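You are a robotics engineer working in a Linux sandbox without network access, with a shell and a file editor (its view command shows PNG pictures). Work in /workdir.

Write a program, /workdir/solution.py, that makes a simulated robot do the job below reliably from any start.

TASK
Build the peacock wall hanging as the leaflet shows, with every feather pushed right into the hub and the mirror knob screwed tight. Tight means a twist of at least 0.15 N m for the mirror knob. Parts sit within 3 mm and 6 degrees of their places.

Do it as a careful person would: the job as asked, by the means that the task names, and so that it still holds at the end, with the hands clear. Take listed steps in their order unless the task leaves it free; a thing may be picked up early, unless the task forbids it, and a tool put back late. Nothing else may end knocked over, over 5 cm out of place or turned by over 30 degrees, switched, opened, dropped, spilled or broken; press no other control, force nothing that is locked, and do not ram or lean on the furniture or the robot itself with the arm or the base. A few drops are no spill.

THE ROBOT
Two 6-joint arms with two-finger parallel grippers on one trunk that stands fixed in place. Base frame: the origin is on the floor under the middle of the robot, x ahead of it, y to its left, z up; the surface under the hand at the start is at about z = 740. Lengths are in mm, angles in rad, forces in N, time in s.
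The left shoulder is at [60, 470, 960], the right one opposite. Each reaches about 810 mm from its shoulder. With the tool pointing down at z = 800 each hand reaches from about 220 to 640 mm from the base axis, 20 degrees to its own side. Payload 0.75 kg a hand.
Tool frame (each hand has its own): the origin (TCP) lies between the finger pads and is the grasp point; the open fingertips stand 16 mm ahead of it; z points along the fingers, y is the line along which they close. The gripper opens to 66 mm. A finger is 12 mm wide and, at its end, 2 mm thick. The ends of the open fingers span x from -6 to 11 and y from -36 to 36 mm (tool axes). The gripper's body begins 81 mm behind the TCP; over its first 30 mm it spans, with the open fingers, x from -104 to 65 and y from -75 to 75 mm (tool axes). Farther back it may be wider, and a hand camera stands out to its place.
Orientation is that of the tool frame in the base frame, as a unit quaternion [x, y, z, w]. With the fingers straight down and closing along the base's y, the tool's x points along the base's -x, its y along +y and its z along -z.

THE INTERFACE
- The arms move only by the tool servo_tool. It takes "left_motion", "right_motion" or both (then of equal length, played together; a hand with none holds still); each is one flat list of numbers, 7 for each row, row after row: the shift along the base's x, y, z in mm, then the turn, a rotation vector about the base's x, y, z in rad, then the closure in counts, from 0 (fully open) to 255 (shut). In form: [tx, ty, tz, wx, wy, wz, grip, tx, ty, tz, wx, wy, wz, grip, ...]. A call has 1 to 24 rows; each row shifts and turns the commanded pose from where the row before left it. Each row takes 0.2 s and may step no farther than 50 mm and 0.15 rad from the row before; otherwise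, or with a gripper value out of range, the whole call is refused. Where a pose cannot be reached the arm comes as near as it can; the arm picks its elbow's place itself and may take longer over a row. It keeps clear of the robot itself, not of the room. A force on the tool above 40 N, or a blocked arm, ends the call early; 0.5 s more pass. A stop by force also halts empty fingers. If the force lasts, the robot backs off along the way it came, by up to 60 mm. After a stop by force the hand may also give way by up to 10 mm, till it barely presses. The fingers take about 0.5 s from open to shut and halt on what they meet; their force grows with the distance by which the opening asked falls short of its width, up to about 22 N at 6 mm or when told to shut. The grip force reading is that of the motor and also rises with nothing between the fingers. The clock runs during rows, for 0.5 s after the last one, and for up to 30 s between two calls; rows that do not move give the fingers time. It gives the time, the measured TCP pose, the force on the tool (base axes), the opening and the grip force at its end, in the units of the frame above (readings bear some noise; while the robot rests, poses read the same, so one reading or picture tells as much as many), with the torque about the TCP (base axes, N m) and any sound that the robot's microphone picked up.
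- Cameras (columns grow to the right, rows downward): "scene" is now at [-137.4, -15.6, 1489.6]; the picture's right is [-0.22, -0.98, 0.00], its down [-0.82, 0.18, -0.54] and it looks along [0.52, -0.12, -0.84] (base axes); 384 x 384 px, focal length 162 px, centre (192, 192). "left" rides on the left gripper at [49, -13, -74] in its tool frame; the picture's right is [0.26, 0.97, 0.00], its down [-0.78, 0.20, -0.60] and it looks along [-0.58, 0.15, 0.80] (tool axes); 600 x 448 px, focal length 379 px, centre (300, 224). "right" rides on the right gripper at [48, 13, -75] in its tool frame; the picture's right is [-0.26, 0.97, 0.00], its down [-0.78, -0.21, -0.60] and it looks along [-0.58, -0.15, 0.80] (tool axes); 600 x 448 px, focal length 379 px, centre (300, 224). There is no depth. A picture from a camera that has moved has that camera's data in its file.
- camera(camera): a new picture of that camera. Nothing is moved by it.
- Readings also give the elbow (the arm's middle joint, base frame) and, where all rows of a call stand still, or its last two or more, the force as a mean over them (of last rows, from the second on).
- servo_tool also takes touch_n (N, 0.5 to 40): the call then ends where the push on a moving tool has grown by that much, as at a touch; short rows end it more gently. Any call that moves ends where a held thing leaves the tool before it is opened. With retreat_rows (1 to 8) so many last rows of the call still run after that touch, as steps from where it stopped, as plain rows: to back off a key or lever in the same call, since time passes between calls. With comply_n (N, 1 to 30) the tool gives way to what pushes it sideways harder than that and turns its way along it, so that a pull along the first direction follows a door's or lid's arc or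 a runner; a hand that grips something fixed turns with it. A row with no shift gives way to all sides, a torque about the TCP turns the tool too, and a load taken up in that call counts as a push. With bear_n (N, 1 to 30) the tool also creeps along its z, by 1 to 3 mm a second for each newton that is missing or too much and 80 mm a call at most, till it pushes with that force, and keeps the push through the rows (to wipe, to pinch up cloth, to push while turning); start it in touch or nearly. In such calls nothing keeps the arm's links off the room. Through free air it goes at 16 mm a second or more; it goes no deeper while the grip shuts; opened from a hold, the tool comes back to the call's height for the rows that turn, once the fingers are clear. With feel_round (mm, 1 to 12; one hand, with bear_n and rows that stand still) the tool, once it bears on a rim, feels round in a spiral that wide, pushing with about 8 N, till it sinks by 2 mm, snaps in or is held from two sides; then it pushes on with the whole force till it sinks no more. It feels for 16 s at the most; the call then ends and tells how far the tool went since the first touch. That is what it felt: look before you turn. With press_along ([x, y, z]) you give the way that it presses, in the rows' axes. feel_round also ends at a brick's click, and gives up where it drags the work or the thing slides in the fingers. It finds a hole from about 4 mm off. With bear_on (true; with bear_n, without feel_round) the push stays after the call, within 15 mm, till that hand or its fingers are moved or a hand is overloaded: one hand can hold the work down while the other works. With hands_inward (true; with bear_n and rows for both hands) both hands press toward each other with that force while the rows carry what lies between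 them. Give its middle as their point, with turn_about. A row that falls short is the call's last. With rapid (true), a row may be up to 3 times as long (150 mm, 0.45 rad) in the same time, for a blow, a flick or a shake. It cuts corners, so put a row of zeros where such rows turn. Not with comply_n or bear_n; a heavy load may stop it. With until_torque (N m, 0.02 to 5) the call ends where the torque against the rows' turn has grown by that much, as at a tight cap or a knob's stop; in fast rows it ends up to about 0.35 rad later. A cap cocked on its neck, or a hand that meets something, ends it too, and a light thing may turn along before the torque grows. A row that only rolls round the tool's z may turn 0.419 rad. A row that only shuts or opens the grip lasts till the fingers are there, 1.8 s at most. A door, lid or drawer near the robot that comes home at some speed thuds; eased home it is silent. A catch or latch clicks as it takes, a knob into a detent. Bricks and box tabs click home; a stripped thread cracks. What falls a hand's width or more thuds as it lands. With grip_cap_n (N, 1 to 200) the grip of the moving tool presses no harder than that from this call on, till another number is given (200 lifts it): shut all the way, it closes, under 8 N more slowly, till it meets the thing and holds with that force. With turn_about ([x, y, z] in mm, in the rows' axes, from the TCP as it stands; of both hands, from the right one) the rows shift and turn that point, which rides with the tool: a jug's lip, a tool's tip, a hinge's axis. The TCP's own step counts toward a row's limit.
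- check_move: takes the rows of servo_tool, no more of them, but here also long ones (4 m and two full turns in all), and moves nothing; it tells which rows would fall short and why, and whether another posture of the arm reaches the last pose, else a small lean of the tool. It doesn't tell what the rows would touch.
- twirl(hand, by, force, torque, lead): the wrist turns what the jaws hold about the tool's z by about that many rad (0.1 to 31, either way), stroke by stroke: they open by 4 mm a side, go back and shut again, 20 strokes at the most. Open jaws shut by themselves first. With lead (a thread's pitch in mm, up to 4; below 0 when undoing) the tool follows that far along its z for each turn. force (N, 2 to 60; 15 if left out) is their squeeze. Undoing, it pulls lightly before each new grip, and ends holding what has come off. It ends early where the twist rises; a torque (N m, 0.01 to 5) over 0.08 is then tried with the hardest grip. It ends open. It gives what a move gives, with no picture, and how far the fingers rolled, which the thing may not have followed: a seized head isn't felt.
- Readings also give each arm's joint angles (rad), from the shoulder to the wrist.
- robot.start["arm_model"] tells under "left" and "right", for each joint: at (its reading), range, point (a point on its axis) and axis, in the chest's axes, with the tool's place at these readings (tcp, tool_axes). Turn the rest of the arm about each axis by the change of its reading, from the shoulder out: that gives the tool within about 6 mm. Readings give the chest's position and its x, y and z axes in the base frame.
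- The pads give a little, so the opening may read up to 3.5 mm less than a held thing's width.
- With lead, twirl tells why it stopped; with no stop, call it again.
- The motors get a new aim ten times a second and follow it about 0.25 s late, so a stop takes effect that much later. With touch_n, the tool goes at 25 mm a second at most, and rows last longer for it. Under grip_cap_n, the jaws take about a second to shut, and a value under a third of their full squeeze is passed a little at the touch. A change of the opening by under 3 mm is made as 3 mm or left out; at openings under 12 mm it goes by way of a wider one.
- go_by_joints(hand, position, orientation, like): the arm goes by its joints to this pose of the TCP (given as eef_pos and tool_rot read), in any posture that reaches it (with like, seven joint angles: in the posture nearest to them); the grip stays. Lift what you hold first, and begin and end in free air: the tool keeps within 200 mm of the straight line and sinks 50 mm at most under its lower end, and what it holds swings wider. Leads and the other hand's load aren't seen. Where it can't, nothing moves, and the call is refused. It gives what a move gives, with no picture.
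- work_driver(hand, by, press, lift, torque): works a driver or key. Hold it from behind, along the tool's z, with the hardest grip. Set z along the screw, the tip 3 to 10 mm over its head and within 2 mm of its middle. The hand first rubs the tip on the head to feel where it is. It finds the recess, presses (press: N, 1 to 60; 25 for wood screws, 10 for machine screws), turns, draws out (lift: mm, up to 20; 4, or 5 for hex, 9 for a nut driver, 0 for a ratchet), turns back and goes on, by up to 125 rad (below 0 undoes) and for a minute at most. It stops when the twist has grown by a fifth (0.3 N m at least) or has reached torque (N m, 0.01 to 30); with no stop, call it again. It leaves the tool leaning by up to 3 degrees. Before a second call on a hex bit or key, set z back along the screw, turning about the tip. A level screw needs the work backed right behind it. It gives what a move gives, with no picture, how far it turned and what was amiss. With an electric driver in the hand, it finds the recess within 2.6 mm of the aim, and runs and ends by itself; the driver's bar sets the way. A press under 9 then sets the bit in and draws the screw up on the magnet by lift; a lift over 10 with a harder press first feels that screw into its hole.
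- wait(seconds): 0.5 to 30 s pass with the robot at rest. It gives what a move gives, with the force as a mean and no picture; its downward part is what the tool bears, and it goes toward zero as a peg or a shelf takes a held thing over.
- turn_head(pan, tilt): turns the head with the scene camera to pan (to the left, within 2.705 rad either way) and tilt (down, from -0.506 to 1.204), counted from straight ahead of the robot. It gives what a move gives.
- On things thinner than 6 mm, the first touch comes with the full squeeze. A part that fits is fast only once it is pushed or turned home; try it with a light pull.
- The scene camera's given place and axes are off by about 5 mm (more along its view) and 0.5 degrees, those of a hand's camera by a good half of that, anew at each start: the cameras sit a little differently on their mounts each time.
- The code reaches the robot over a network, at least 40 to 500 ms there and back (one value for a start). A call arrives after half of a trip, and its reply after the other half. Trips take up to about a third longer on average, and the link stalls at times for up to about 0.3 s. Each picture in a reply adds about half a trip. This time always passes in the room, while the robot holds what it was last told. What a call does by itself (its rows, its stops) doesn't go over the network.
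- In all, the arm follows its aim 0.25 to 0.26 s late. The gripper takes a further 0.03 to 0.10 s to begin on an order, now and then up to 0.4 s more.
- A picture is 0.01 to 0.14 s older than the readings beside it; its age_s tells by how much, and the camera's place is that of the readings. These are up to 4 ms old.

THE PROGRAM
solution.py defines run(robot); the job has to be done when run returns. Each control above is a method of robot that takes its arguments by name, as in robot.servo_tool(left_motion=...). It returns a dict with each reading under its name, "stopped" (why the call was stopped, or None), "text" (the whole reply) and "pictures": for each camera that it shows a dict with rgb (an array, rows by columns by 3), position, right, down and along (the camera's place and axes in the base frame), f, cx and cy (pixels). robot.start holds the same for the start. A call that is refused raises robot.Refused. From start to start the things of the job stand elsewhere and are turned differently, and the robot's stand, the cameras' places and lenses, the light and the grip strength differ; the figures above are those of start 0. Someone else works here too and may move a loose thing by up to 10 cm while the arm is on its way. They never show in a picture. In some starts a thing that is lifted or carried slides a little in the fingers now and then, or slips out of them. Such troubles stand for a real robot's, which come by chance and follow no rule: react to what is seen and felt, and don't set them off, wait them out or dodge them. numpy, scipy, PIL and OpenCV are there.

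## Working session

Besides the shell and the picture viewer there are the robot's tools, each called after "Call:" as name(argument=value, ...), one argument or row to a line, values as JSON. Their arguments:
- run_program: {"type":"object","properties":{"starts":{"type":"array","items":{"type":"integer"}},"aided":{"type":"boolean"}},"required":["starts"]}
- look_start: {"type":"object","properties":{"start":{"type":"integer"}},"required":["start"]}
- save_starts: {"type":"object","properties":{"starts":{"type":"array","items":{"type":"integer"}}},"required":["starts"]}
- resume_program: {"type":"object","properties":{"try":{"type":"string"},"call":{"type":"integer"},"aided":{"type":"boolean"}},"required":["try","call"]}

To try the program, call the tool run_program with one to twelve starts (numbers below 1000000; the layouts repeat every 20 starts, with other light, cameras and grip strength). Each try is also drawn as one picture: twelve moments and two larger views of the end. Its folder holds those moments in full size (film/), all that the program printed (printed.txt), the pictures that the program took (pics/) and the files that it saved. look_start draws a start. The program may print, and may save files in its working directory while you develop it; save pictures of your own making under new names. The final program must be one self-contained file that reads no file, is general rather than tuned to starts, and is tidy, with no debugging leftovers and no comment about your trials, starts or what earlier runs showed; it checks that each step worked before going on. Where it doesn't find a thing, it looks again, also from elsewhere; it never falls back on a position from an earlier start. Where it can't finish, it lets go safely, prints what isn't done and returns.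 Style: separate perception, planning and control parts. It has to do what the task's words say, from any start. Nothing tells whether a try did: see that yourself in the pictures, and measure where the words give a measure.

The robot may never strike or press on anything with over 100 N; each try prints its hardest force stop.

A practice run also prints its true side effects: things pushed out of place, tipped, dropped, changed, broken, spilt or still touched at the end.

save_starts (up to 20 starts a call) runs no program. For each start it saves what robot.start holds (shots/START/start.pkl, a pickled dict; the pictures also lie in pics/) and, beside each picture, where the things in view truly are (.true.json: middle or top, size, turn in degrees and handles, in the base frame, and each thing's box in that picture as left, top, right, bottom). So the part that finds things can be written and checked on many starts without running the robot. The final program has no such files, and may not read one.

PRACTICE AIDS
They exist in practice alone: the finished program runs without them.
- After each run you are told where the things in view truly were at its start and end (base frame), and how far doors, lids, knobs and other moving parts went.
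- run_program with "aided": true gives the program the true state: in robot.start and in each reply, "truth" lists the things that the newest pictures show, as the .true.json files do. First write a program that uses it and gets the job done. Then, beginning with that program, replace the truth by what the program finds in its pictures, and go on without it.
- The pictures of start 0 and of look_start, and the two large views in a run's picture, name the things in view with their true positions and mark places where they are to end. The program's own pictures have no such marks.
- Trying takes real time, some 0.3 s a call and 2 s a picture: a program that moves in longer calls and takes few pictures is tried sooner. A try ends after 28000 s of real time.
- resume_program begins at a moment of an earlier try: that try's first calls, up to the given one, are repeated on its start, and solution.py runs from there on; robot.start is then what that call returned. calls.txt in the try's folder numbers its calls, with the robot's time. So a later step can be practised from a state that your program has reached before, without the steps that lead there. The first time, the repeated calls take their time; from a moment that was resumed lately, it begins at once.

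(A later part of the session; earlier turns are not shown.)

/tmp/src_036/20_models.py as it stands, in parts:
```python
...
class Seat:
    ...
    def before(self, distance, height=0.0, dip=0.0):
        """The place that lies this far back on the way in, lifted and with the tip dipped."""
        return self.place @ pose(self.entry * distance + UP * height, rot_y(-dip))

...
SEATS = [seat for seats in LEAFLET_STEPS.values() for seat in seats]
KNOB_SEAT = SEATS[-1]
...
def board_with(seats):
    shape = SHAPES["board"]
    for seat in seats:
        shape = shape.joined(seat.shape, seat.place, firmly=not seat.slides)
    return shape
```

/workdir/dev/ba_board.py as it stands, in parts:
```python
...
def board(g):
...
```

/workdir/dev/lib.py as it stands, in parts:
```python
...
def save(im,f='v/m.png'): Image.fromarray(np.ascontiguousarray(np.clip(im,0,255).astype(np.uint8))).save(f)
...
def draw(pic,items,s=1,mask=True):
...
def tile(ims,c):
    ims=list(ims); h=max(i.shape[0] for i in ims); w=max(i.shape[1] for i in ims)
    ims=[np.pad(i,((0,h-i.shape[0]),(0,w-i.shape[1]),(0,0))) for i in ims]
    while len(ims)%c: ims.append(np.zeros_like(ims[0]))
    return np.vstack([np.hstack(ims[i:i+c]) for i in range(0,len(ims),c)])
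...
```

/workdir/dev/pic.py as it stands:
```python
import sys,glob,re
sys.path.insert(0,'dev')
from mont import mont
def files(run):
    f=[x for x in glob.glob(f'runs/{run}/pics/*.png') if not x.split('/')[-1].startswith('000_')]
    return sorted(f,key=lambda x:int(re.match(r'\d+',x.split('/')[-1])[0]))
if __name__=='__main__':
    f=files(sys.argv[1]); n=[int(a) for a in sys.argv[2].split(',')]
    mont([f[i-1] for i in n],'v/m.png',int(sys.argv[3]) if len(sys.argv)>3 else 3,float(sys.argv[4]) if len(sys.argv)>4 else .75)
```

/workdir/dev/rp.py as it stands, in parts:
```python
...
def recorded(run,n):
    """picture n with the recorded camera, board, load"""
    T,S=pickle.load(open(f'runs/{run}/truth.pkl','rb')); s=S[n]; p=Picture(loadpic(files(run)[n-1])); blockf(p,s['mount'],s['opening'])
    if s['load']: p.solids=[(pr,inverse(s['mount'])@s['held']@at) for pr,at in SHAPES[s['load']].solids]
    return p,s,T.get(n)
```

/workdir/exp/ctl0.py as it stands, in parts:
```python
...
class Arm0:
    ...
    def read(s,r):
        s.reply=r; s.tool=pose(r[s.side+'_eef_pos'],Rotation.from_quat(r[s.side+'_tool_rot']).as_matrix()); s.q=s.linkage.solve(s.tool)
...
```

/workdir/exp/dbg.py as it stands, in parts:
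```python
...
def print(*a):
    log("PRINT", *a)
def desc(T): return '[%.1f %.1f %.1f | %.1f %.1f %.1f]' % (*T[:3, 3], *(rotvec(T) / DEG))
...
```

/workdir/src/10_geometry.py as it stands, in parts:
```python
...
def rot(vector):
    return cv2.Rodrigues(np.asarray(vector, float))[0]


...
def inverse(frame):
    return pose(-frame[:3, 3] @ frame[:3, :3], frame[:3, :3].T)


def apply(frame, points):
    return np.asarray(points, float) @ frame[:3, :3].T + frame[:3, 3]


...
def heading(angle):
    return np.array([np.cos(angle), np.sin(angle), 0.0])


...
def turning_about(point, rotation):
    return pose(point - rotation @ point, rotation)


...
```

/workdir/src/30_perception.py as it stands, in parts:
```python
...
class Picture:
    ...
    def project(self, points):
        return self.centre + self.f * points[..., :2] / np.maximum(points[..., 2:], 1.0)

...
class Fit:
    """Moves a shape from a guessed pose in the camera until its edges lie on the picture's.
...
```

```bash
cd /workdir && cat src/40_planning.py | sed -n 1,330p
```

```text
# ======================================================================================
# Planning
# ======================================================================================

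TRAVEL_Z = 828.0
CARRY_ROOM = 14.0
LOOK_HEIGHT = 85.0
RELAY_COST = 4.0
DRAG_COST = 2.0
DRAG_LEG = 60.0
MAX_OVERHANG = 80.0
NUDGE = 30.0
STROKE = 2.7
ROUTES = ((0, np.inf), (TRAVEL_Z, 500), (870, np.inf), (870, 460), (900, 380))


class Grasp:
    """A way to hold a thing: frame is the tool's pose in the thing's frame.

    A final grasp leaves the hand camera a good view of the part's way into its seat.
    """
    way = UP

    def __init__(self, spot, width, yaw, cost=0.0, final=True, turn=0, pitch=0, roll=0, height=2.3):
        self.width, self.final = width, final and abs(pitch) <= 20 and not roll
        self.cost = cost + abs(turn) / 20 + (pitch / 15) ** 2 + abs(roll) / 6
        height += 3 * np.cos(pitch * DEG) + 4.85 * abs(np.sin(pitch * DEG)) + (width / 2 + 4) * abs(np.sin(roll * DEG))
        hand = pose(rotation=rot_y(pitch * DEG) @ rot_x(np.pi + roll * DEG)) @ pose(3 * UP - FINGERTIP)
        self.frame = self.release = flat(*spot, height, (yaw + turn) * DEG) @ hand
        self.squared = flat(*spot, height, yaw * DEG) @ hand


class Pinch:
    """A way to hold a tumbled part, coming from way, and to let go of it so that it ends face up.

    The part lines up with the fingers as they shut. release is the tool's pose in the frame of the part at rest.
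    """
    final = False
    UPS = np.array([rot_y(pitch * DEG) @ rot_x(roll * DEG) @ -UP
                    for pitch, roll in product(range(-84, 85, 4), range(-54, 55, 6))])

    def __init__(self, part, tool, site, width, way):
        self.width, self.frame, self.way = width, inverse(part.place) @ tool, way @ part.place[:3, :3]
        point, across = site
        line = self.frame[:3, 1] * np.sign(self.frame[:3, 1] @ across)
        self.squared = turning_about(point, swing(line, across)) @ self.frame
        self.release, self.cost = self.best_release(part.shape)
        self.cost += norm(line - across) * 4

    def best_release(self, shape):
        """Weighs how far the part is past its balance against how far it has to drop for the hand to keep clear."""
        ups = np.r_[[UP], self.UPS @ self.squared[:3, :3].T]
        hand = hand_points(round(self.width) + 10)
        lowest = (ups @ apply(self.squared, hand).T - np.where(hand[:, 2] < -60, 12, 2)).min(1)
        heights = ups @ shape.corners.T
        pivots, drops = shape.corners[heights.argmin(1)], np.maximum(heights.min(1) - lowest, 0)
        tilts = np.arccos(np.clip(ups[:, 2], -1, 1))
        spans = ((shape.centre - pivots) * ups)[:, :2].sum(1) / np.maximum(np.sin(tilts), 0.01)
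        beyond = np.pi / 2 - tilts - np.arctan2(shape.centre[2], np.maximum(spans, 10))
        leans = np.arccos(np.clip(-ups @ self.squared[:3, 2], -1, 1))
        costs = np.maximum(25 * DEG - beyond, 0) / (8 * DEG) + tilts + drops / 8 + leans ** 2
        best = costs.argmin()
        tilted = turning_about(pivots[best] * (1, 1, 0), swing(ups[best], UP))
        height = drops[best] + 1 - apply(tilted, shape.corners)[:, 2].min()
        return raised(tilted, height) @ self.squared, costs[best]


PITCHES = (0, -10, 10, -20, 20, -30, 30)


def feather_grasps(head, head_width, stem):
    grasps = [Grasp((head, 0), head_width, yaw, final=not yaw, turn=turn, pitch=pitch, roll=roll)
              for yaw, turn, pitch, roll in product((0, 180), (0, -10, 10), PITCHES, (0, -6, 6))]
    return grasps + [Grasp((x, 0), 7, yaw, 1.5, False, pitch=pitch, roll=roll)
                     for x, yaw, pitch, roll in product(stem, (0, 180), (*PITCHES, -42, 42), (0, -12, 12, -24, 24))]


def slab_grasps(spots):
    """Each spot is a point, the direction across which it is gripped, the width there and a cost."""
    return [Grasp(spot, width, across + flip, cost, pitch=pitch, roll=roll)
            for (spot, across, width, cost), flip, pitch, roll in product(spots, (90, -90), PITCHES, (0, -5, 5))]


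def wing_grasps(side):
    return slab_grasps([((26 * side, -15), 37 * side, 40, 0), ((27.5 * side, -15), 55 * side, 42, 0.3),
                        ((28 * side, -14), 72 * side, 44, 0.6)])


GRASPS = {name: sorted(grasps, key=lambda grasp: grasp.cost) for name, grasps in {
    "short feather": feather_grasps(52, 24, [20]),
    "long feather": feather_grasps(90.5, 30.4, [52, 25]),
    "right wing": wing_grasps(1),
    "left wing": wing_grasps(-1),
    "body": slab_grasps([((0, -13), 0, 40, 0), ((1.2, 25), 0, 16, 1.0)]),
    "knob": [Grasp(heading(yaw * DEG)[:2] * 0.3, 27, yaw, pitch=pitch, height=4)
             for yaw, pitch in product(range(0, 360, 30), PITCHES)],
    "board": [Grasp(pin, width, yaw, cost, pitch=pitch, height=height)
              for (pin, width, height, cost), yaw, pitch in product(
                  [(DOWEL, 6, 18, 0), (STUD, 6, 27, 0.5), (STUD, 6, 36.5, 2), (STUD, 27, 39, 0)],
                  range(0, 360, 10), PITCHES)]}.items()}


@cache
def pinch_sites(shape):
    """Where a part can be pinched: the point, the direction across it, and its width there."""
    sites = [(shape.centre + heading(yaw) * 0.3, heading(yaw), 2 * KNOB_RADIUS)
             for yaw in np.arange(0, np.pi, 10 * DEG) if shape.round]
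    for grasp in GRASPS[shape.name]:
        if grasp.frame[2, 2] < -0.9999 and np.allclose(grasp.frame, grasp.squared) and not shape.round:
            site = np.r_[apply(grasp.frame, FINGERTIP)[:2], shape.centre[2]], grasp.frame[:3, 1], grasp.width
            if all(norm(site[0] - other[0]) > 0.5 for other in sites):
                sites.append(site)
    return sites + [(point, UP, shape.middle[2]) for point, _, _ in sites[:1 if shape.round else None]]


def pushes(shape, yaw):
    """Shut fingers behind a part that is to slide in a direction: on its ground, or on a tray's rim."""
    line = pinch_sites(shape)[0][0] - np.outer(np.arange(0, 120, 0.5), heading(yaw * DEG))
    gaps = shape.solids[0][0].distance(line)
    for (height, gap), flip, pitch in product(((0, 7.5), (TRAY_HEIGHT - TRAY_FLOOR, 4.8)), (90, -90), PITCHES):
        yield Grasp(line[np.argmax(gaps > gap), :2], 0, yaw + flip, height / 7, pitch=pitch, height=height)


def board_holds():
    """Shut fingers on bare spots of the board, leaning clear of a hand that turns the knob."""
    holds, leans = [], ((-30, 0), (-40, 0), (0, 35), (0, -35), (0, 45), (0, -45))
    for spot, yaw, (pitch, roll) in product(BARE_SPOTS, range(0, 360, 15), leans):
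        hold = Grasp(spot, 0, yaw, pitch=pitch, roll=roll, height=-abs(roll) / 20)
        points = apply(hold.frame, hand_points(0))
        apart = (np.linalg.norm(points[:, :2] - STUD, axis=1) - np.where(points[:, 2] > 126, 142, 80)).min()
        hold.cost = (abs(pitch) + abs(roll) - min(apart, 50)) / 30
        if apart > 12:
            holds.append(hold)
    return sorted(holds, key=lambda hold: hold.cost)


HOLDS = board_holds()


class Move:
    """Taking a thing with an arm, to set it into a seat or to bring it to a place; shut fingers nudge it there."""

    def __init__(self, cost, arm, thing, grasp, opening, seat=None, place=None):
        self.cost, self.arm, self.thing, self.grasp, self.opening = cost, arm, thing, grasp, opening
        self.seat, self.place, self.nudges = seat, place, not grasp.width

    @property
    def tool(self):
        return self.thing.place @ self.grasp.frame


def cheapest(options):
    return min(options, key=lambda option: option.cost, default=None)


def without_repeats(path):
    """The stops of a path that differ from the ones before them."""
    return [b for a, b in zip(path, path[1:]) if np.abs(b - a).max() > 0.002]


def clearance(points, solids, above=1.5):
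    """The least level distance of points from the solids that they do not pass over."""
    least = Prism.BORDER
    for prism, frame in solids:
        low = points[points[:, 2] < frame[2, 3] + prism.top + above]
        if len(low):
            least = min(least, prism.distance(apply(inverse(frame), low)).min())
    return least


def headroom(points, solids, beside=20.0):
    """How high points are over the table, and over the solids within a level distance of them."""
    least = points[:, 2].min() - TABLE_Z
    for prism, frame in solids:
        near = points[prism.distance(apply(inverse(frame), points)) < beside]
        least = min(least, near[:, 2].min(initial=np.inf) - frame[2, 3] - prism.top)
    return least


def way_out(board_shape, place, room):
    """How far a feather on the board has to be drawn back for its stem to have room from the hub and the body."""
    cover = [(prism, at) for prism, at in board_shape.solids if at[2, 3] + prism.top > PART_THICKNESS + 2]
    return next((by for by in range(70) if clearance(apply(place, np.array([[by, 0, 0]])), cover) >= room), 0)


@cache
def stand_off(board_shape, seat):
    """The distance from home at which a part is lined up with its seat."""
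    return way_out(board_shape, seat.place, 11.5) if seat.slides else seat.gates[0] + 12


class Planner:
    """Chooses grasps, the board's place, spots to put parts down, viewpoints and routes."""

    def __init__(self, bench, arms):
        self.bench, self.arms = bench, arms
        self.failures, self.misses = Counter(), []

    def effort(self, arm, tool, margin=0.06):
        """0 for a pose that an arm takes with ease, more near its limits, and infinite where it cannot go."""
        joints = arm.linkage.solve(tool)
        if joints is None:
            return np.inf
        joints = joints - arm.offsets
        slack = arm.linkage.slack(joints)
        if (slack <= margin / 2 or joints[2] < 0.33 + 2 * margin or joints[4] < 0.3
                or abs(joints[3]) > 1.5 or self.meets_leaflet(tool, 15 + 200 * margin)
                or tool[0, 3] < 2 * STAND_FRONT and self.meets_stand(arm.linkage.forward(joints), 10 + 100 * margin)
                or abs(tool[1, 3]) > 400 and self.sticks_out(arm, tool, 5 + 200 * margin)):
            return np.inf
        return max(0.0, 0.7 - joints[2]) * 2 + max(0.0, 2.5 - slack / 0.04) ** 3

    @staticmethod
    def meets_stand(tool, room):
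        x, _, z = apply(tool, hand_points(48)).T
        return np.any((x < STAND_FRONT + room) & (z < STAND_TOP + 8))

    @staticmethod
    def sticks_out(arm, tool, room):
        """Beyond the width of the robot's stand there may be a wall."""
        wrist = tool[1, 3] - tool[1, 2] * arm.linkage.hand
        return max(np.abs(apply(tool, hand_points(48))[:, 1]).max(), abs(wrist) + 50) > STAND_HALF_WIDTH - room

    def meets_leaflet(self, tool, room):
        if self.bench.leaflet is None:
            return False
        x, y, z = apply(inverse(self.bench.leaflet.place) @ tool, hand_points(48)).T
        return np.any((x > z * LEAFLET_LEAN - room) & (np.abs(y) < LEAFLET_HALF_WIDTH + room) & (z < LEAFLET_HEIGHT))

    def drawn_in(self, arm, tool, radius=np.inf):
        """The pose, moved toward the shoulder until it is within reach and within a radius, or None."""
        bearing, distance = arm.linkage.polar(tool[:3, 3] - tool[:3, 2] * arm.linkage.hand)
        for by in np.arange(max(0.0, distance - radius), 400, 5):
            nearer = shifted(tool, -heading(bearing) * by)
            if self.effort(arm, nearer, 0.0) < np.inf:
                return nearer
        return None

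    def misses_near(self, tool):
        """How often the fingers have been at about this spot in vain."""
        return sum(norm(apply(tool, FINGERTIP) - spot) < 8 for spot in self.misses)

    def nearest_arms(self, point):
        return sorted(self.arms, key=lambda arm: arm.linkage.polar(point)[1])

    def obstacles(self, place, without=()):
        """The solids that rise above the ground on which something lies at a place."""
        level = max(place[2, 3], self.bench.ground(place[:3, 3]) - 2)
        return [(prism, frame) for prism, frame in self.bench.solids(without) if frame[2, 3] + prism.top > level + 3]

    @staticmethod
    def best_opening(tool, width, solids, others):
        """The opening that leaves the fingers the most room, and that room. They must shut on none of the others."""
        openings = [min(66, width + more) for more in (18, 12, 8, 5)]
        rooms = []
        for opening in openings:
            rooms.append(min(clearance(apply(tool, hand_points(opening)), solids),
                             clearance(apply(tool, closing_points(opening, width)), others)))
            if rooms[-1] > 5:
                break
        return openings[np.argmax(rooms)], max(rooms)

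    def picks(self, thing, grasps):
        """The ways in which a thing can be taken as it lies."""
        place, moves = thing.place, []
        solids, others = self.obstacles(place), self.obstacles(place, [thing])
        for grasp, arm in product(grasps, self.arms):
            tool = place @ grasp.frame
            cost = grasp.cost + self.effort(arm, tool) + self.failures[thing, arm, grasp]
            if cost < np.inf and self.effort(arm, raised(tool, 40), 0.03) < np.inf:
                opening, room = self.best_opening(tool, round(grasp.width), solids, others)
                if room > 0.8:
                    moves.append(Move(cost + (max(0.0, 5 - room) / 2) ** 2, arm, thing, grasp, opening))
        return moves

    def seat_effort(self, arm, frame, seat, board, margin=0.06):
        """How hard it is to bring a part home that is held with the tool at frame."""
        distance = stand_off(self.bench.board.shape, seat)
        places = [seat.place, seat.before(distance, 8), seat.before(distance, 45 * seat.slides)]
        return max(self.effort(arm, board @ place @ frame, margin) for place in places)

    def mounting_cost(self, arm, grasp, seat, board):
        if not grasp.final:
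            return np.inf
        cost = max(self.seat_effort(arm, frame, seat, board) for frame in (grasp.frame, grasp.squared))
        leaning_in = max(0.0, grasp.frame[0, 2]) * seat.slides
        return cost + 4 * leaning_in

    def fits_at_seat(self, grasp, seat):
        solids = self.bench.board.solids(np.eye(4))[1:]
        return clearance(apply(seat.place @ grasp.frame, hand_points(round(grasp.width) + 6)), solids) > 1.5

    def direct_moves(self, part, seats):
        """For each seat, the best way to take a part straight there, or None."""
        board = self.bench.board.place
        picks = self.picks(part, [grasp for grasp in GRASPS[part.shape.name] if grasp.final])
        best = []
        for seat in seats:
            moves = [Move(pick.cost + self.mounting_cost(pick.arm, pick.grasp, seat, board),
                          pick.arm, part, pick.grasp, pick.opening, seat) for pick in picks if seat.shape is part.shape]
            best.append(next((move for move in sorted(moves, key=lambda move: move.cost)
                              if move.cost < np.inf and self.fits_at_seat(move.grasp, seat)), None))
        return best

    def refit_move(self, part, seat):
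        """The best way to press home a part that is in its seat; as that guides it, any grasp will do."""
        moves = [move for move in self.picks(part, GRASPS[part.shape.name]) if self.fits_at_seat(move.grasp, seat)]
        for move in moves:
            move.seat, home = seat, self.bench.board.place @ seat.before(-1) @ move.grasp.frame
            move.cost += self.effort(move.arm, home) + 3 * (not move.grasp.final)
        return cheapest(move for move in moves if move.cost < np.inf)

    def free_places(self, part, near, margin=10.0):
        """Places on the table, in a tray or on the board with room for a part, the nearest ones first."""
        bench, shape, solids = self.bench, part.shape, self.bench.solids([part])
        spots = np.array(list(product(np.arange(bench.front + 30, 620, 30), np.arange(-540, 541, 30), [0])))
        for spot in sorted(spots, key=lambda spot: norm((spot - near)[:2])):
            level = bench.ground(spot)
            higher = [(prism, frame) for prism, frame in solids if frame[2, 3] + prism.top > level + 3]
            if clearance(spot[None] + UP * level, higher) > 20:
                for yaw in np.arange(0, 360, 360 if shape.round else 30) * DEG:
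                    place = flat(*spot[:2], level, yaw) @ pose(-shape.middle * (1, 1, 0))
                    rim = apply(place, shape.rim)
                    if (rim[:, 0].min() > bench.front + margin and clearance(rim, higher) > 12
                            and all(abs(bench.ground(point) - level) < 1 for point in rim[::3])):
                        yield place

    def room_to_let_go(self, arm, part, grasp, place):
        tool, points = place @ grasp.release, hand_points(round(grasp.width) + 12)
        return (self.effort(arm, tool) < np.inf and self.effort(arm, raised(tool, 40), 0.03) < np.inf
```

```bash
cd /workdir && cat src/40_planning.py | sed -n 330,600p; sed -n 268,482p src/30_perception.py
```

```text
        return (self.effort(arm, tool) < np.inf and self.effort(arm, raised(tool, 40), 0.03) < np.inf
                and clearance(apply(tool, points), self.obstacles(place, [part])) > 6)

    def relay_move(self, part, seats):
        """The best way to put a part down where either arm can take it for one of the seats."""
        board, moves = self.bench.board.place, []
        finals = [(grasp.cost + self.mounting_cost(arm, grasp, seat, board), arm, grasp)
                  for arm, grasp, seat in product(self.arms, GRASPS[part.shape.name], seats)
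                  if grasp.final and seat.shape is part.shape and self.fits_at_seat(grasp, seat)]
        finals = sorted((final for final in finals if final[0] < np.inf), key=lambda final: final[0])[:12]
        picks = sorted(self.picks(part, GRASPS[part.shape.name]), key=lambda pick: pick.cost)[:120]
        if not finals or not picks:
            return None
        takers = {picks[0].arm, finals[0][1]}
        near = part.middle if len(takers) == 1 else np.array([self.bench.front, 0, 0])
        for place in self.free_places(part, near):
            then = next((cost + self.effort(arm, place @ grasp.frame) for cost, arm, grasp in finals
                         if self.room_to_let_go(arm, part, grasp, place)), None)
            first = then is not None and next(
                (pick for pick in picks if self.room_to_let_go(pick.arm, part, pick.grasp, place)), None)
            if first:
                cost = RELAY_COST + first.cost + then + self.effort(first.arm, place @ first.grasp.frame)
                moves.append(Move(cost, first.arm, part, first.grasp, first.opening, place=place))
                if len(moves) > 40 or cost < RELAY_COST + picks[0].cost + finals[0][0] + 0.3:
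                    break
        return cheapest(moves)

    def pinches(self, part):
        """The ways in which a tumbled part can be taken: the pinch, the opening and the fingers' room."""
        solids, skin = self.bench.solids([part]), apply(part.place, part.shape.skin[0])
        for (point, across, width), roll, side in product(pinch_sites(part.shape), (0, 10, -10, 22, -22), (1, -1)):
            x, y, z = part.place[:3, :3] @ across * side
            slope = np.arcsin(np.clip(z, -1, 1)) + roll * DEG
            if abs(slope) > 40 * DEG or part.shape.round and roll:
                continue
            line = heading(np.arctan2(y, x)) * np.cos(slope) + UP * np.sin(slope)
            way = unit(UP - line * line[2])
            for pitch in (0, 15, -15, 30, -30, 40, -40, 46, -46):
                axes = rot(line * pitch * DEG) @ np.c_[np.cross(way, line), line, -way]
                for depth in (3.5, 1.5, -0.5):
                    tool = pose(apply(part.place, point) - way * depth, axes) @ pose(-FINGERTIP)
                    opening, room = self.room_to_pinch(tool, round(width), solids, skin)
                    if room > -1.5:
                        pinch = Pinch(part, tool, (point, across), width, way)
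                        pinch.cost += (pitch / 40) ** 2 + (3.5 - depth) / 4 + (max(0.0, 6 - room) / 2.5) ** 2
                        pinch.cost += norm(point - part.shape.centre) / 60 + (width < 10)
                        yield pinch, opening
                        break

    @staticmethod
    def room_to_pinch(tool, width, solids, skin):
        """The opening that leaves the fingers the most room beside a tumbled part and other things, and that room."""
        x, y, z = apply(inverse(tool), skin).T
        between = (z < FINGERTIP[2] + 1) & (np.abs(x - FINGERTIP[0]) < 7 + 0.3 * (FINGERTIP[2] - z))
        half, rooms = np.abs(y[between]).max(initial=width / 2), {}
        for opening in (min(66, width + more) for more in (18, 12, 7)):
            points = apply(tool, hand_points(opening))
            if (points[:, 2] - np.where(hand_points(opening)[:, 2] < -60, 5, 1.5)).min() > TABLE_Z and z.min() > -65:
                rooms[opening] = min(opening / 2 - half, clearance(points, solids),
                                     clearance(apply(tool, closing_points(opening, width)), solids, 0) + 1)
        return max(rooms.items(), key=lambda item: item[1], default=(0, -np.inf))

    def righting_move(self, part):
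        """The best way to bring a tumbled part face up to a free place, or None."""
        bench, picks = self.bench, []
        for (pinch, opening), arm in product(self.pinches(part), self.arms):
            tool = part.place @ pinch.frame
            cost = pinch.cost + self.effort(arm, tool) + self.effort(arm, raised(tool, 40), 0.03)
            cost += self.misses_near(tool)
            if cost < np.inf:
                picks.append(Move(cost, arm, part, pinch, opening))
        places = (place for place in self.free_places(part, part.middle, 70)
                  if not bench.board.covers(apply(place, part.shape.middle)))
        places = list(islice(places, 600))
        log("  righting", len(picks), len(places), sorted(round(pick.cost, 1) for pick in picks)[:3])  # DBG
        for move in sorted(picks, key=lambda pick: pick.cost)[:40]:
            for place in places:
                tool = place @ move.grasp.release
                if (self.room_to_let_go(move.arm, part, move.grasp, place) and self.effort(move.arm, tool) < 0.3
                        and clearance(apply(tool, hand_points(66)), self.obstacles(place, [part]), 6) > 18):
                    move.place = place
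                    return move
        return None

    def nudge_move(self, part):
        """The best way to slide a part that cannot be taken into the open and toward an arm, or None."""
        bench, solids, moves = self.bench, self.obstacles(part.place, [part]), []
        rim = apply(part.place, part.shape.rim)
        for yaw in range(0, 360, 15):
            shift = part.place[:3, :3] @ heading(yaw * DEG) * NUDGE
            rooms = [clearance(rim + shift * share, solids) for share in (0, 0.25, 0.5, 0.75, 1)]
            if (min(rooms) < min(rooms[0] - 1, 3) or shift[0] < 0 and rim[:, 0].min() + shift[0] < bench.front + 10
                    or bench.ground(part.middle + shift) != bench.ground(part.middle)):
                continue
            for push, arm in product(pushes(part.shape, yaw), self.arms):
                tools = [shifted(part.place @ push.frame, by) for by in (0, shift, 40 * UP)]
                cost = push.cost + self.misses_near(tools[0]) + sum(self.effort(arm, tool) for tool in tools)
                cost += abs(arm.linkage.polar(part.middle + shift)[1] - 400) / 30 - rooms[-1] / 3
                if cost < np.inf and all(clearance(apply(tool, hand_points(0)), solids, -1) > 2 for tool in tools):
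                    moves.append(Move(cost, arm, part, push, 0, place=shifted(part.place, shift)))
        return cheapest(moves)

    def next_move(self, parts, seats):
        """Pairs parts with seats and returns the first move; a part that lies on the board goes first."""
        bench = self.bench
        for part in parts:
            if (seat := bench.seat_of(part)) in seats:
                return self.refit_move(part, seat)
        table = [self.direct_moves(part, seats) for part in parts]
        costs = np.array([[min(move.cost if move else np.inf, 2 * RELAY_COST) + 100 * (part.shape is not seat.shape)
                           for move, seat in zip(moves, seats)] for moves, part in zip(table, parts)])
        pairs = sorted(zip(*linear_sum_assignment(costs)),
                       key=lambda pair: (not bench.board.covers(parts[pair[0]].middle), costs[pair]))
        for row, column in pairs:
            moves = [table[row][column]]
            if costs[row, column] > RELAY_COST + 1:
                moves.append(self.relay_move(parts[row], [seats[column]]))
            if any(moves):
                return cheapest(filter(None, moves))
        blocked = (part for part in parts if not self.picks(part, GRASPS[part.shape.name]))
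        return next(filter(None, map(self.nudge_move, blocked)), None)

    def board_cost(self, board, seats):
        """How hard it is to fill the seats with the board at a place."""
        total = 6 * RELAY_COST * (KNOB_SEAT in seats and self.knob_plan(board) is None)
        for seat in seats:
            supply = [part.middle for part in self.bench.parts(seat.shape)] or [board[:3, 3]]
            supplier, best = self.nearest_arms(np.mean(supply, 0))[0], 6 * RELAY_COST
            for grasp, arm in product(GRASPS[seat.shape.name], self.arms):
                cost = grasp.cost + RELAY_COST * (arm is not supplier)
                if cost < best:
                    best = min(best, cost + self.mounting_cost(arm, grasp, seat, board))
            total += best
        return total

    def supposing(self, shift):
        """A planner for the bench as it would be with the board shifted."""
        bench, board = copy(self.bench), self.bench.board
        bench.board = Thing(Belief(), board.shape).put(shifted(board.place, shift), (1, 1, 1, 0.01))
        return Planner(bench, self.arms)

    def board_move(self, seats, parts=()):
        """The next leg on which to draw the board toward a better place, or None if it may stay.

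        With parts, only a place will do at which there is a move for one of them.
        """
        bench, board = self.bench, self.bench.board
        others = [*bench.trays, *bench.fixtures, *(part for part in bench.loose if not board.covers(part.middle))]
        solids = [solid for thing in others for solid in thing.solids(thing.place)]
        rim = apply(raised(board.place, -BOARD_THICKNESS), board.shape.rim)
        room, overhang = clearance(rim, solids), bench.front - rim[:, 0].min()

        def is_free(shift):
            return (shift[0] >= min(overhang - MAX_OVERHANG, 0) and clearance(rim + shift, solids) > 12
                    and all(clearance(rim + shift * share, solids) > min(room - 1, 8) for share in (0.25, 0.5, 0.75)))

        def cost_of(shift):
            return (self.board_cost(shifted(board.place, shift), seats) + norm(shift) / 200
                    + max(0.0, overhang - shift[0] - MAX_OVERHANG / 2) / 10)

        limit, tried = np.inf if parts else cost_of(np.zeros(3)) - DRAG_COST, []
        shifts = [np.array(shift) for shift in product(np.arange(-280, 121, 20), np.arange(-240, 241, 20), [0.0])]
        costs = [(cost_of(shift), shift) for shift in shifts if limit > 0 and norm(shift) > 15 and is_free(shift)]
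        log("  board cost", limit + DRAG_COST, sorted(((round(c, 1), s[:2].tolist()) for c, s in costs))[:2])  # DBG
        for cost, shift in sorted(costs, key=lambda option: option[0]):
            if cost < limit and all(norm(shift - other) > 25 for other in tried):
                tried.append(shift)
                move = self.drag_move(shift / np.ceil(norm(shift) / DRAG_LEG))
                if move and (not parts or self.supposing(shift).next_move(parts, seats)):
                    return move
        return None

    def drag_move(self, shift):
        """A pin or the knob is drawn along the line on which the fingers close, or it would slide out of them."""
        board = self.bench.board
        grasps = [grasp for grasp in GRASPS["board"] if (grasp.width > KNOB_RADIUS) == (KNOB_SEAT in self.bench.filled)
                  and abs(board.place[:3, :3] @ grasp.frame[:3, 1] @ shift) > 0.99 * norm(shift)]
        moves = self.picks(board, grasps)
        for move in moves:
            move.cost += self.effort(move.arm, shifted(move.tool, shift))
            move.place = shifted(board.place, shift)
        return cheapest(move for move in moves if move.cost < np.inf)

    @staticmethod
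    def over_knob(arm, board, height, roll=STROKE):
        """An arm's pose for turning the knob at a height over its seat."""
        grip = apply(board @ KNOB_SEAT.before(height), GRASPS["knob"][0].frame[2, 3] * UP)
        return downward(grip, arm.linkage.polar(grip)[0] + roll)

    def knob_plan(self, board):
        """The arm that turns the knob and the pose in which the other one holds the board down, or None."""
        for turner, holder in (self.arms, self.arms[::-1]):
            tools = [self.over_knob(turner, board, height, roll)
                     for height, roll in product((0, 20), np.linspace(-STROKE, STROKE, 7))]
            if all(self.effort(turner, tool) < np.inf for tool in tools):
                for tool in (board @ hold.frame for hold in HOLDS):
                    wrist = tool[:3, 3] - tool[:3, 2] * holder.linkage.hand
                    if ((wrist[1] - tools[0][1, 3]) * np.sign(holder.linkage.shoulder[1]) > 120
                            and tool[0, 3] > self.bench.front - 20 and self.effort(holder, tool) < 0.5
                            and self.effort(holder, raised(tool, 70), 0.03) < np.inf):
                        return turner, tool
        return None

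    @staticmethod
    def parking(arm):
        return downward(arm.linkage.shoulder + (220, 0, 0), 0)

    def viewpoint(self, arm, point, height, turn=0.0, slantwise=False):
        """A pose from which the hand camera sees a point on the table, or None."""
        bearing, solids = arm.linkage.polar(point)[0], self.bench.solids()
        options = list(product((0.45, 0.8, 1.2), (0, 0.4, -0.4, 0.9, -0.9, 1.5, -1.5, 2.2, -2.2)))
        for ahead, more in sorted(options, key=lambda option: slantwise * (abs(option[1]) - 1.5 * option[0])):
            yaw = bearing + turn + more
            tool = downward(np.r_[point[:2], TABLE_Z + height] - heading(yaw) * ahead * height, yaw)
            if (self.effort(arm, tool) < 0.3 and arm.linkage.polar(tool[:3, 3])[1] > 220
                    and clearance(apply(tool, hand_points(66)), solids, 20) > 22):
                return tool
        return None

    @staticmethod
    def sampled(arm, path):
        """The tool's poses in short steps along a path of joint angles."""
        legs = [np.linspace(a, b, 3 + int(np.abs((b - a) * (25, 25, 25, 8, 8, 6)).max()))[1:]
                for a, b in zip([arm.joints, *path], path)]
        return [arm.linkage.forward(joints + arm.offsets) for leg in legs for joints in leg]

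    def route(self, arm, goal, points, ladder=ROUTES):
        """Joint angles that lead to a pose, by way of a lifted or drawn-in arm if the tool's points need that."""
        solids, best = self.bench.solids(), (-np.inf, None)
        for height, radius in ladder:
            start, end = (raised(end, max(0.0, height - end[2, 3])) for end in (arm.tool, goal))
            stops = [self.drawn_in(arm, *stop) for stop in ([start], [start, radius], [end, radius], [end])]
            if any(stop is None for stop in stops):
                continue
            path = without_repeats([arm.joints, *(arm.joints_for(stop) for stop in (*stops, goal))])
            swept = [apply(tool, points) for tool in self.sampled(arm, path)]
            room = clearance(np.vstack(swept), solids, 6) if swept else np.inf
            if room > best[0]:
                best = room, path
            if room > 15:
                break
        log("    route", height, radius, "%.0f" % best[0])  # DBG
        return best[1]

    def carrying_route(self, arm, goal, points):
        """A route that ends over a pose and stays as low as is safe, so that what slips does not fall far."""
        path = self.route(arm, goal, points, ROUTES[1:])
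        if not path:
            return path
        solids, tools = self.bench.solids(), self.sampled(arm, path)
        swept = np.array([apply(tool, points) for tool in tools])
        heights = np.array([tool[2, 3] for tool in tools])
        needed = heights + CARRY_ROOM - [headroom(cloud, solids) for cloud in swept]
        way = np.cumsum(np.linalg.norm(np.diff(swept[..., :2], axis=0, prepend=swept[:1, :, :2]), axis=2).max(1))
        needed = (needed - 0.4 * np.abs(way[:, None] - way)).max(1)
        tools = [self.drawn_in(arm, raised(tool, by)) for tool, by in zip(tools, np.minimum(needed - heights, 0))]
        log("    carry", [round(tool[2, 3]) for tool in tools if tool is not None])  # DBG
        return without_repeats([arm.joints, *(arm.joints_for(tool) for tool in tools if tool is not None)])
        points, areas, colours = self.shape.skin
        frames = inverse(self.camera) @ places
        turns = frames[:, :3, :3].transpose(0, 2, 1)
        rays = points @ turns + frames[:, None, :3, 3]
        facing = np.maximum(-np.einsum("npk,npk->np", areas @ turns, rays), 0)
        distance = np.median(rays[:, 0, 2])
        return (facing * distance ** 2 / np.maximum(rays[..., 2], 40) ** 3 * self.gain(rays, colours)).sum(1)


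def find_tumbled(views, shape, spots, ceiling):
    """The pose of a part, lying any way up near some spots, that explains the most of several views; and how much.

    Its lowest point is no higher than ceiling.
    """
    random, count, brood = np.random.default_rng(0), 6000, 480

    def poses(turns, centres):
        places = np.tile(np.eye(4), (len(centres), 1, 1))
        places[:, :3, :3], places[:, :3, 3] = turns.as_matrix(), centres - turns.apply(shape.centre)
        lowest = (places[:, 2, :3] @ shape.corners.T).min(1)
        places[:, 2, 3] = np.clip(places[:, 2, 3] + lowest, TABLE_Z - 1, ceiling) - lowest
        return places

    def jiggled(places, size):
        noise = random.normal(size=(len(places), 6)) * size * random.uniform(0.1, 1, (len(places), 1)) ** 2
        turns = Rotation.from_rotvec(noise[:, 3:] / 25) * Rotation.from_matrix(places[:, :3, :3])
        return poses(turns, places[:, :3, :3] @ shape.centre + places[:, :3, 3] + noise[:, :3])

    def support(places):
        resting = np.exp(-(np.sin(2 * np.arccos(places[:, 2, 2].clip(-1, 1))) / 0.15) ** 2)
        return np.mean([view.support(places) for view in views], 0) * (1 + resting * (0.2 if shape.round else 0.04))

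    spins, yaws = random.uniform(-np.pi, np.pi, (2, count))
    slender = np.ptp(shape.outline[:, 0]) > 2 * np.ptp(shape.outline[:, 1])
    turns = Rotation.from_euler("zxz", np.c_[spins * (not slender), np.arange(count) % 4 * np.pi / 2, yaws])
    walls = random.choice(shape.rim, count) - shape.centre * (1, 1, 0)
    places = poses(turns, random.choice(spots, count) - turns.apply(walls))
    scores = support(places)
    places = places[np.concatenate([np.argsort(-scores[side::4])[:12] * 4 + side for side in range(4)])]
    for size, keep in zip(np.geomspace(10, 1.5, 40), np.geomspace(48, 3, 40).astype(int)):
        tries = np.r_[places, jiggled(np.tile(places, (brood // len(places), 1, 1)), size)]
        scores = support(tries).reshape(-1, len(places))
        best = scores.argmax(0) * len(places) + np.arange(len(places))
        places = tries[best[np.argsort(-scores.max(0))[:keep]]]
    return places[0], scores.max()


class TableMap:
    """Where the scene camera sees the table's bare wood."""

    def __init__(self, view, tint_of_wood):
        unlike = np.linalg.norm(view.layers[1:3] - tint_of_wood[:, None, None], axis=0)
        self.view, self.wood = view, np.float32(np.clip(1.5 - unlike / 0.12, 0, 1))
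        ticks = np.arange(len(self.wood)) * view.cell
        self.x, self.y = np.meshgrid(ticks + view.corner[0], ticks + view.corner[1])

    @staticmethod
    def overview(picture):
        return TopView(picture, picture.read_pose, (480, 0, TABLE_Z + 8), 680, 5.0)

    @staticmethod
    def tint_round(view, board_middle):
        columns, rows = ((ellipse(board_middle, 185, count=90) - view.corner) / view.cell).astype(int).T
        ring = view.layers[1:3, rows, columns]
        return np.median(ring[:, ring[1] > 0.8 * np.median(ring[1])], 1)

    def find_box(self, back, half, allowed, turn=40):
        """The best place of a box that hides the wood from -back to back along x, or from 0 on, as (score, place)."""
        ticks = np.arange(-50, 51) * self.view.cell
        grid, best = np.stack(np.meshgrid(ticks, ticks), -1), (-1.0, None)
        for yaw in np.arange(-turn, turn + 1, 2) * DEG:
            x, y = np.moveaxis(grid @ rot_z(yaw)[:2, :2], -1, 0)
            outside = np.maximum(np.abs(x) - back if back else -x, np.abs(y) - half)
            kernel = outside * np.exp(-0.5 * (outside / 10) ** 2) * (back > 0 or x < 40)
            kernel = np.where(kernel > 0, kernel / kernel[kernel > 0].sum(), -kernel / kernel[kernel < 0].sum())
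            scores = cv2.filter2D(self.wood, -1, np.float32(kernel)) * allowed
            peak = np.unravel_index(scores.argmax(), scores.shape)
            if scores[peak] > best[0]:
                best = scores[peak], flat(self.x[peak], self.y[peak], TABLE_Z, yaw)
        return best

    def front(self, limit):
        """The x at which the table's flat top begins: behind the last long, straight edge short of a limit."""
        logs = np.log(self.view.rgb[np.abs(self.y[:, 0]) < 620] + 12.0)
        steps, x = np.median(np.linalg.norm(logs[:, 2:] - logs[:, :-2], axis=2), 0), self.x[0, 1:-1]
        return min(max(x[(steps > 0.22) & (x > STAND_FRONT) & (x < limit + 20)], default=limit) + 12, limit)


class Belief:
    """Named groups of uncertain numbers with one common covariance."""

    def __init__(self):
        self.mean, self.cover, self.slots = np.zeros(0), np.zeros((0, 0)), {}

    def __getitem__(self, key):
        return self.mean[self.slots[key]]

    def reset(self, key, mean, doubt):
        if key not in self.slots:
            self.slots[key] = np.arange(len(mean)) + len(self.mean)
            self.mean, self.cover = np.pad(self.mean, (0, len(mean))), np.pad(self.cover, (0, len(mean)))
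        slots = self.slots[key]
        self.mean[slots], self.cover[slots], self.cover[:, slots] = mean, 0, 0
        self.loosen(key, doubt)

    def loosen(self, key, doubt):
        self.cover[self.slots[key], self.slots[key]] += np.square(doubt)

    def update(self, keys, predict, fit, gate=np.inf):
        """Takes in a fit, whose pose predict tells from these groups, unless it surprises too much."""
        slots = np.concatenate([self.slots[key] for key in keys])
        cover = self.cover[np.ix_(slots, slots)]
        prior, change = np.linalg.inv(cover), np.zeros(len(slots))

        def miss(by):
            return fit.twist_to(predict(self.mean[slots] + by)) - fit.twist

        for _ in range(4):
            slopes = derivative(miss, change)
            after = np.linalg.inv(prior + slopes.T @ fit.information @ slopes)
            change -= after @ (prior @ change + slopes.T @ (fit.information @ miss(change) - fit.prior @ fit.twist))
        if change @ prior @ change > gate:
            return False
        gain = self.cover[:, slots] @ prior
        self.mean = self.mean + gain @ change
        self.cover -= gain @ (cover - after) @ gain.T
        return True


class Thing:
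    """Something that lies flat; the belief holds its x, y, z and yaw."""
    tumbled = False

    def __init__(self, belief, shape):
        self.belief, self.shape = belief, shape

    def put(self, place, doubt):
        self.belief.reset(self, [*place[:3, 3], yaw_of(place)], doubt)
        return self

    def turn_to(self, yaw):
        self.belief.mean[self.belief.slots[self][3]] = yaw

    def stirred(self, shift=3.0, turn=0.04):
        self.belief.loosen(self, (shift, shift, 0.05, turn))

    @property
    def place(self):
        return flat(*self.belief[self])

    @property
    def middle(self):
        return apply(self.place, self.shape.middle)

    def solids(self, place):
        return [(prism, place @ at) for prism, at in self.shape.solids]

    def covers(self, point):
        return self.shape.solids[0][0].distance(apply(inverse(self.place), point)) < 0


class Tumbled:
    """A part that lies tilted, on its edge or face down."""
    tumbled = True

    def __init__(self, shape, place):
        self.shape, self.place, self.middle = shape, place, apply(place, shape.centre)
        corners = apply(place, shape.corners)
        self.hull = Prism(cv2.convexHull(np.float32(corners[:, :2]))[:, 0], corners[:, 2].min(), corners[:, 2].max())

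    def stirred(self):
        """Its pose is measured anew once it has been touched."""

    def solids(self, _place):
        return [(self.hull, np.eye(4))]


class Vision:
    """Finds things with the hand cameras, and on the way learns how far the joints' readings are off."""
    JOINT_DOUBT = np.array([0.018, 0.012, 0.015, 0.05, 0.045, 0.045])
    JITTER = (0.2, 0.2, 0.2, 0.0012, 0.0012, 0.0012)

    def __init__(self, robot, arms):
        self.robot, self.arms, self.belief = robot, arms, Belief()
        self.mounts, self.last_joints = {}, {arm: arm.joints for arm in arms}
        for arm in arms:
            self.belief.reset(arm, np.zeros(6), self.JOINT_DOUBT)

    def shoot(self, arm):
        picture = Picture(self.robot.camera(camera=arm.side)["pictures"][arm.side])
        picture.arm, picture.joints = arm, arm.joints
        if arm not in self.mounts:
            self.mounts[arm] = self.measure_mount(picture)
        tool = inverse(self.mounts[arm])
        for side in (1, -1):
            picture.block(apply(tool, finger_corners(arm.opening, side)))
        self.belief.loosen(arm, 0.001 * np.sqrt(np.abs(arm.joints - self.last_joints[arm]).max()) * np.ones(6))
        self.belief.reset("jitter", np.zeros(6), self.JITTER)
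        self.last_joints[arm] = arm.joints
        return picture

    @staticmethod
    def measure_mount(picture):
        """Where the camera sits on its hand, from how it sees the open fingers."""
        given = inverse(picture.read_pose) @ picture.arm.linkage.forward(picture.joints)
        fit = Fit(picture, fingertip_shape(picture.arm.opening), given, (9, 9, 9, 0.008, 0.008, 0.008),
                  reaches=(36, 28, 20, 12, 8, 5, 3, 2.5))
        return inverse(fit.frame if fit.share > 0.6 else given)

    def camera(self, picture, errors=None):
        errors = np.r_[self.belief[picture.arm], self.belief["jitter"]] if errors is None else errors
        tool = stepped(picture.arm.linkage.forward(picture.joints + errors[:6]), errors[6:12])
        return tool @ self.mounts[picture.arm]

    def fit_lying(self, picture, shape, place, spread):
```

```bash
cd /workdir && cat > /tmp/k.py <<'E'
exec(open('dev/rp.py').read())
run='041_start65'
ims=[]
for n in (145,146,147,148):
    p,s,T=recorded(run,n)
    sh=board_with(tuple(SEATS[i] for i in range(12)))
    b=Fit(p,sh,inverse(s['camera'])@s['board'],(4,4,5,.01,.01,.1)); board=b.frame
    p.solids=[(pr,board@at) for pr,at in sh.solids]
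    fits=[]
    for yaw in np.arange(6)*np.pi/3:
        g=board@KNOB_SEAT.before(5)@turning_about(np.zeros(3),rot(heading(yaw)*0.25))
        f=Fit(p,KNOB_SEAT.shape,g,(2,2,3,.12,.12,.03)); fits.append(f)
        pl=inverse(KNOB_SEAT.place)@inverse(board)@f.frame
        print(n,f.matched,f.expected,desc(pl), apply(pl,KNOB_SEAT.shape.middle).round(1))
    f=max(fits,key=lambda f:f.matched)
    im=draw(p,[(KNOB_SEAT.shape,f.frame)],3); u,v=(p.project(f.frame[:3,3])*3).astype(int); ims.append(im[max(v-200,0):v+200,max(u-200,0):u+200])
save(tile(ims,4))
E
python3 /tmp/k.py
```

```text
145 47 71 [1.8 6.7 5.4 | 11.8 7.5 0.9] [ 3.6  3.8 18.9]
145 63 84 [0.6 5.5 5.8 | 6.9 13.6 0.1] [ 3.9  3.8 19.3]
145 63 73 [0.8 1.9 7.0 | -8.0 14.1 -0.0] [ 4.2  3.8 20.4]
145 68 78 [1.6 2.0 5.8 | -8.1 9.2 -1.2] [ 3.8  3.9 19.5]
145 38 80 [3.3 3.4 1.5 | -4.6 -9.2 0.1] [ 1.1  4.5 15.2]
145 10 82 [-1.4 0.5 6.0 | 8.1 -11.3 0.2] [-4.1 -1.4 19.6]
146 42 83 [3.8 1.2 3.3 | 1.3 6.4 0.8] [ 5.4  0.9 17.2]
146 67 83 [2.5 0.1 4.1 | -7.0 12.0 1.5] [ 5.4  1.8 17.7]
146 65 83 [1.9 0.7 5.7 | -9.6 12.4 0.3] [ 4.9  3.  19.2]
146 65 83 [1.7 1.2 6.7 | -10.4 11.3 -1.4] [ 4.5  3.7 20.2]
146 61 83 [2.3 1.0 6.0 | -9.5 8.8 -1.6] [ 4.5  3.3 19.6]
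146 28 84 [5.5 2.7 5.1 | 10.7 -15.5 0.2] [ 1.8  0.1 18.4]
147 22 82 [4.0 4.1 7.0 | 15.4 -8.3 -1.0] [ 2.   0.4 20.4]
147 67 84 [1.7 2.0 6.5 | -7.3 13.1 1.6] [ 4.9  3.8 20.1]
147 69 84 [1.8 1.7 6.6 | -8.9 12.8 0.2] [ 4.9  3.9 20. ]
147 65 84 [0.9 1.2 7.8 | -10.4 12.4 -1.6] [ 3.9  3.7 21.2]
147 33 79 [4.6 1.7 9.0 | -3.4 -20.0 0.9] [-0.2  2.5 22.2]
147 29 77 [3.8 3.5 9.5 | 9.0 -19.0 -0.2] [-0.7  1.4 22.5]
148 13 84 [0.0 1.5 2.5 | 14.0 -0.6 -0.1] [-0.1 -1.9 16.1]
148 16 83 [-1.1 1.5 2.9 | 7.6 11.8 -0.1] [ 1.7 -0.3 16.5]
148 16 80 [-0.1 0.3 3.7 | -8.1 12.1 0.1] [ 2.8  2.2 17.3]
148 16 82 [0.4 0.1 3.8 | -10.2 3.5 -0.4] [ 1.2  2.5 17.5]
148 18 84 [1.3 0.1 3.0 | -6.4 -12.9 0.1] [-1.8  1.6 16.5]
148 14 84 [1.1 1.1 2.6 | 7.9 -12.9 0.1] [-2.  -0.8 16.1]
```

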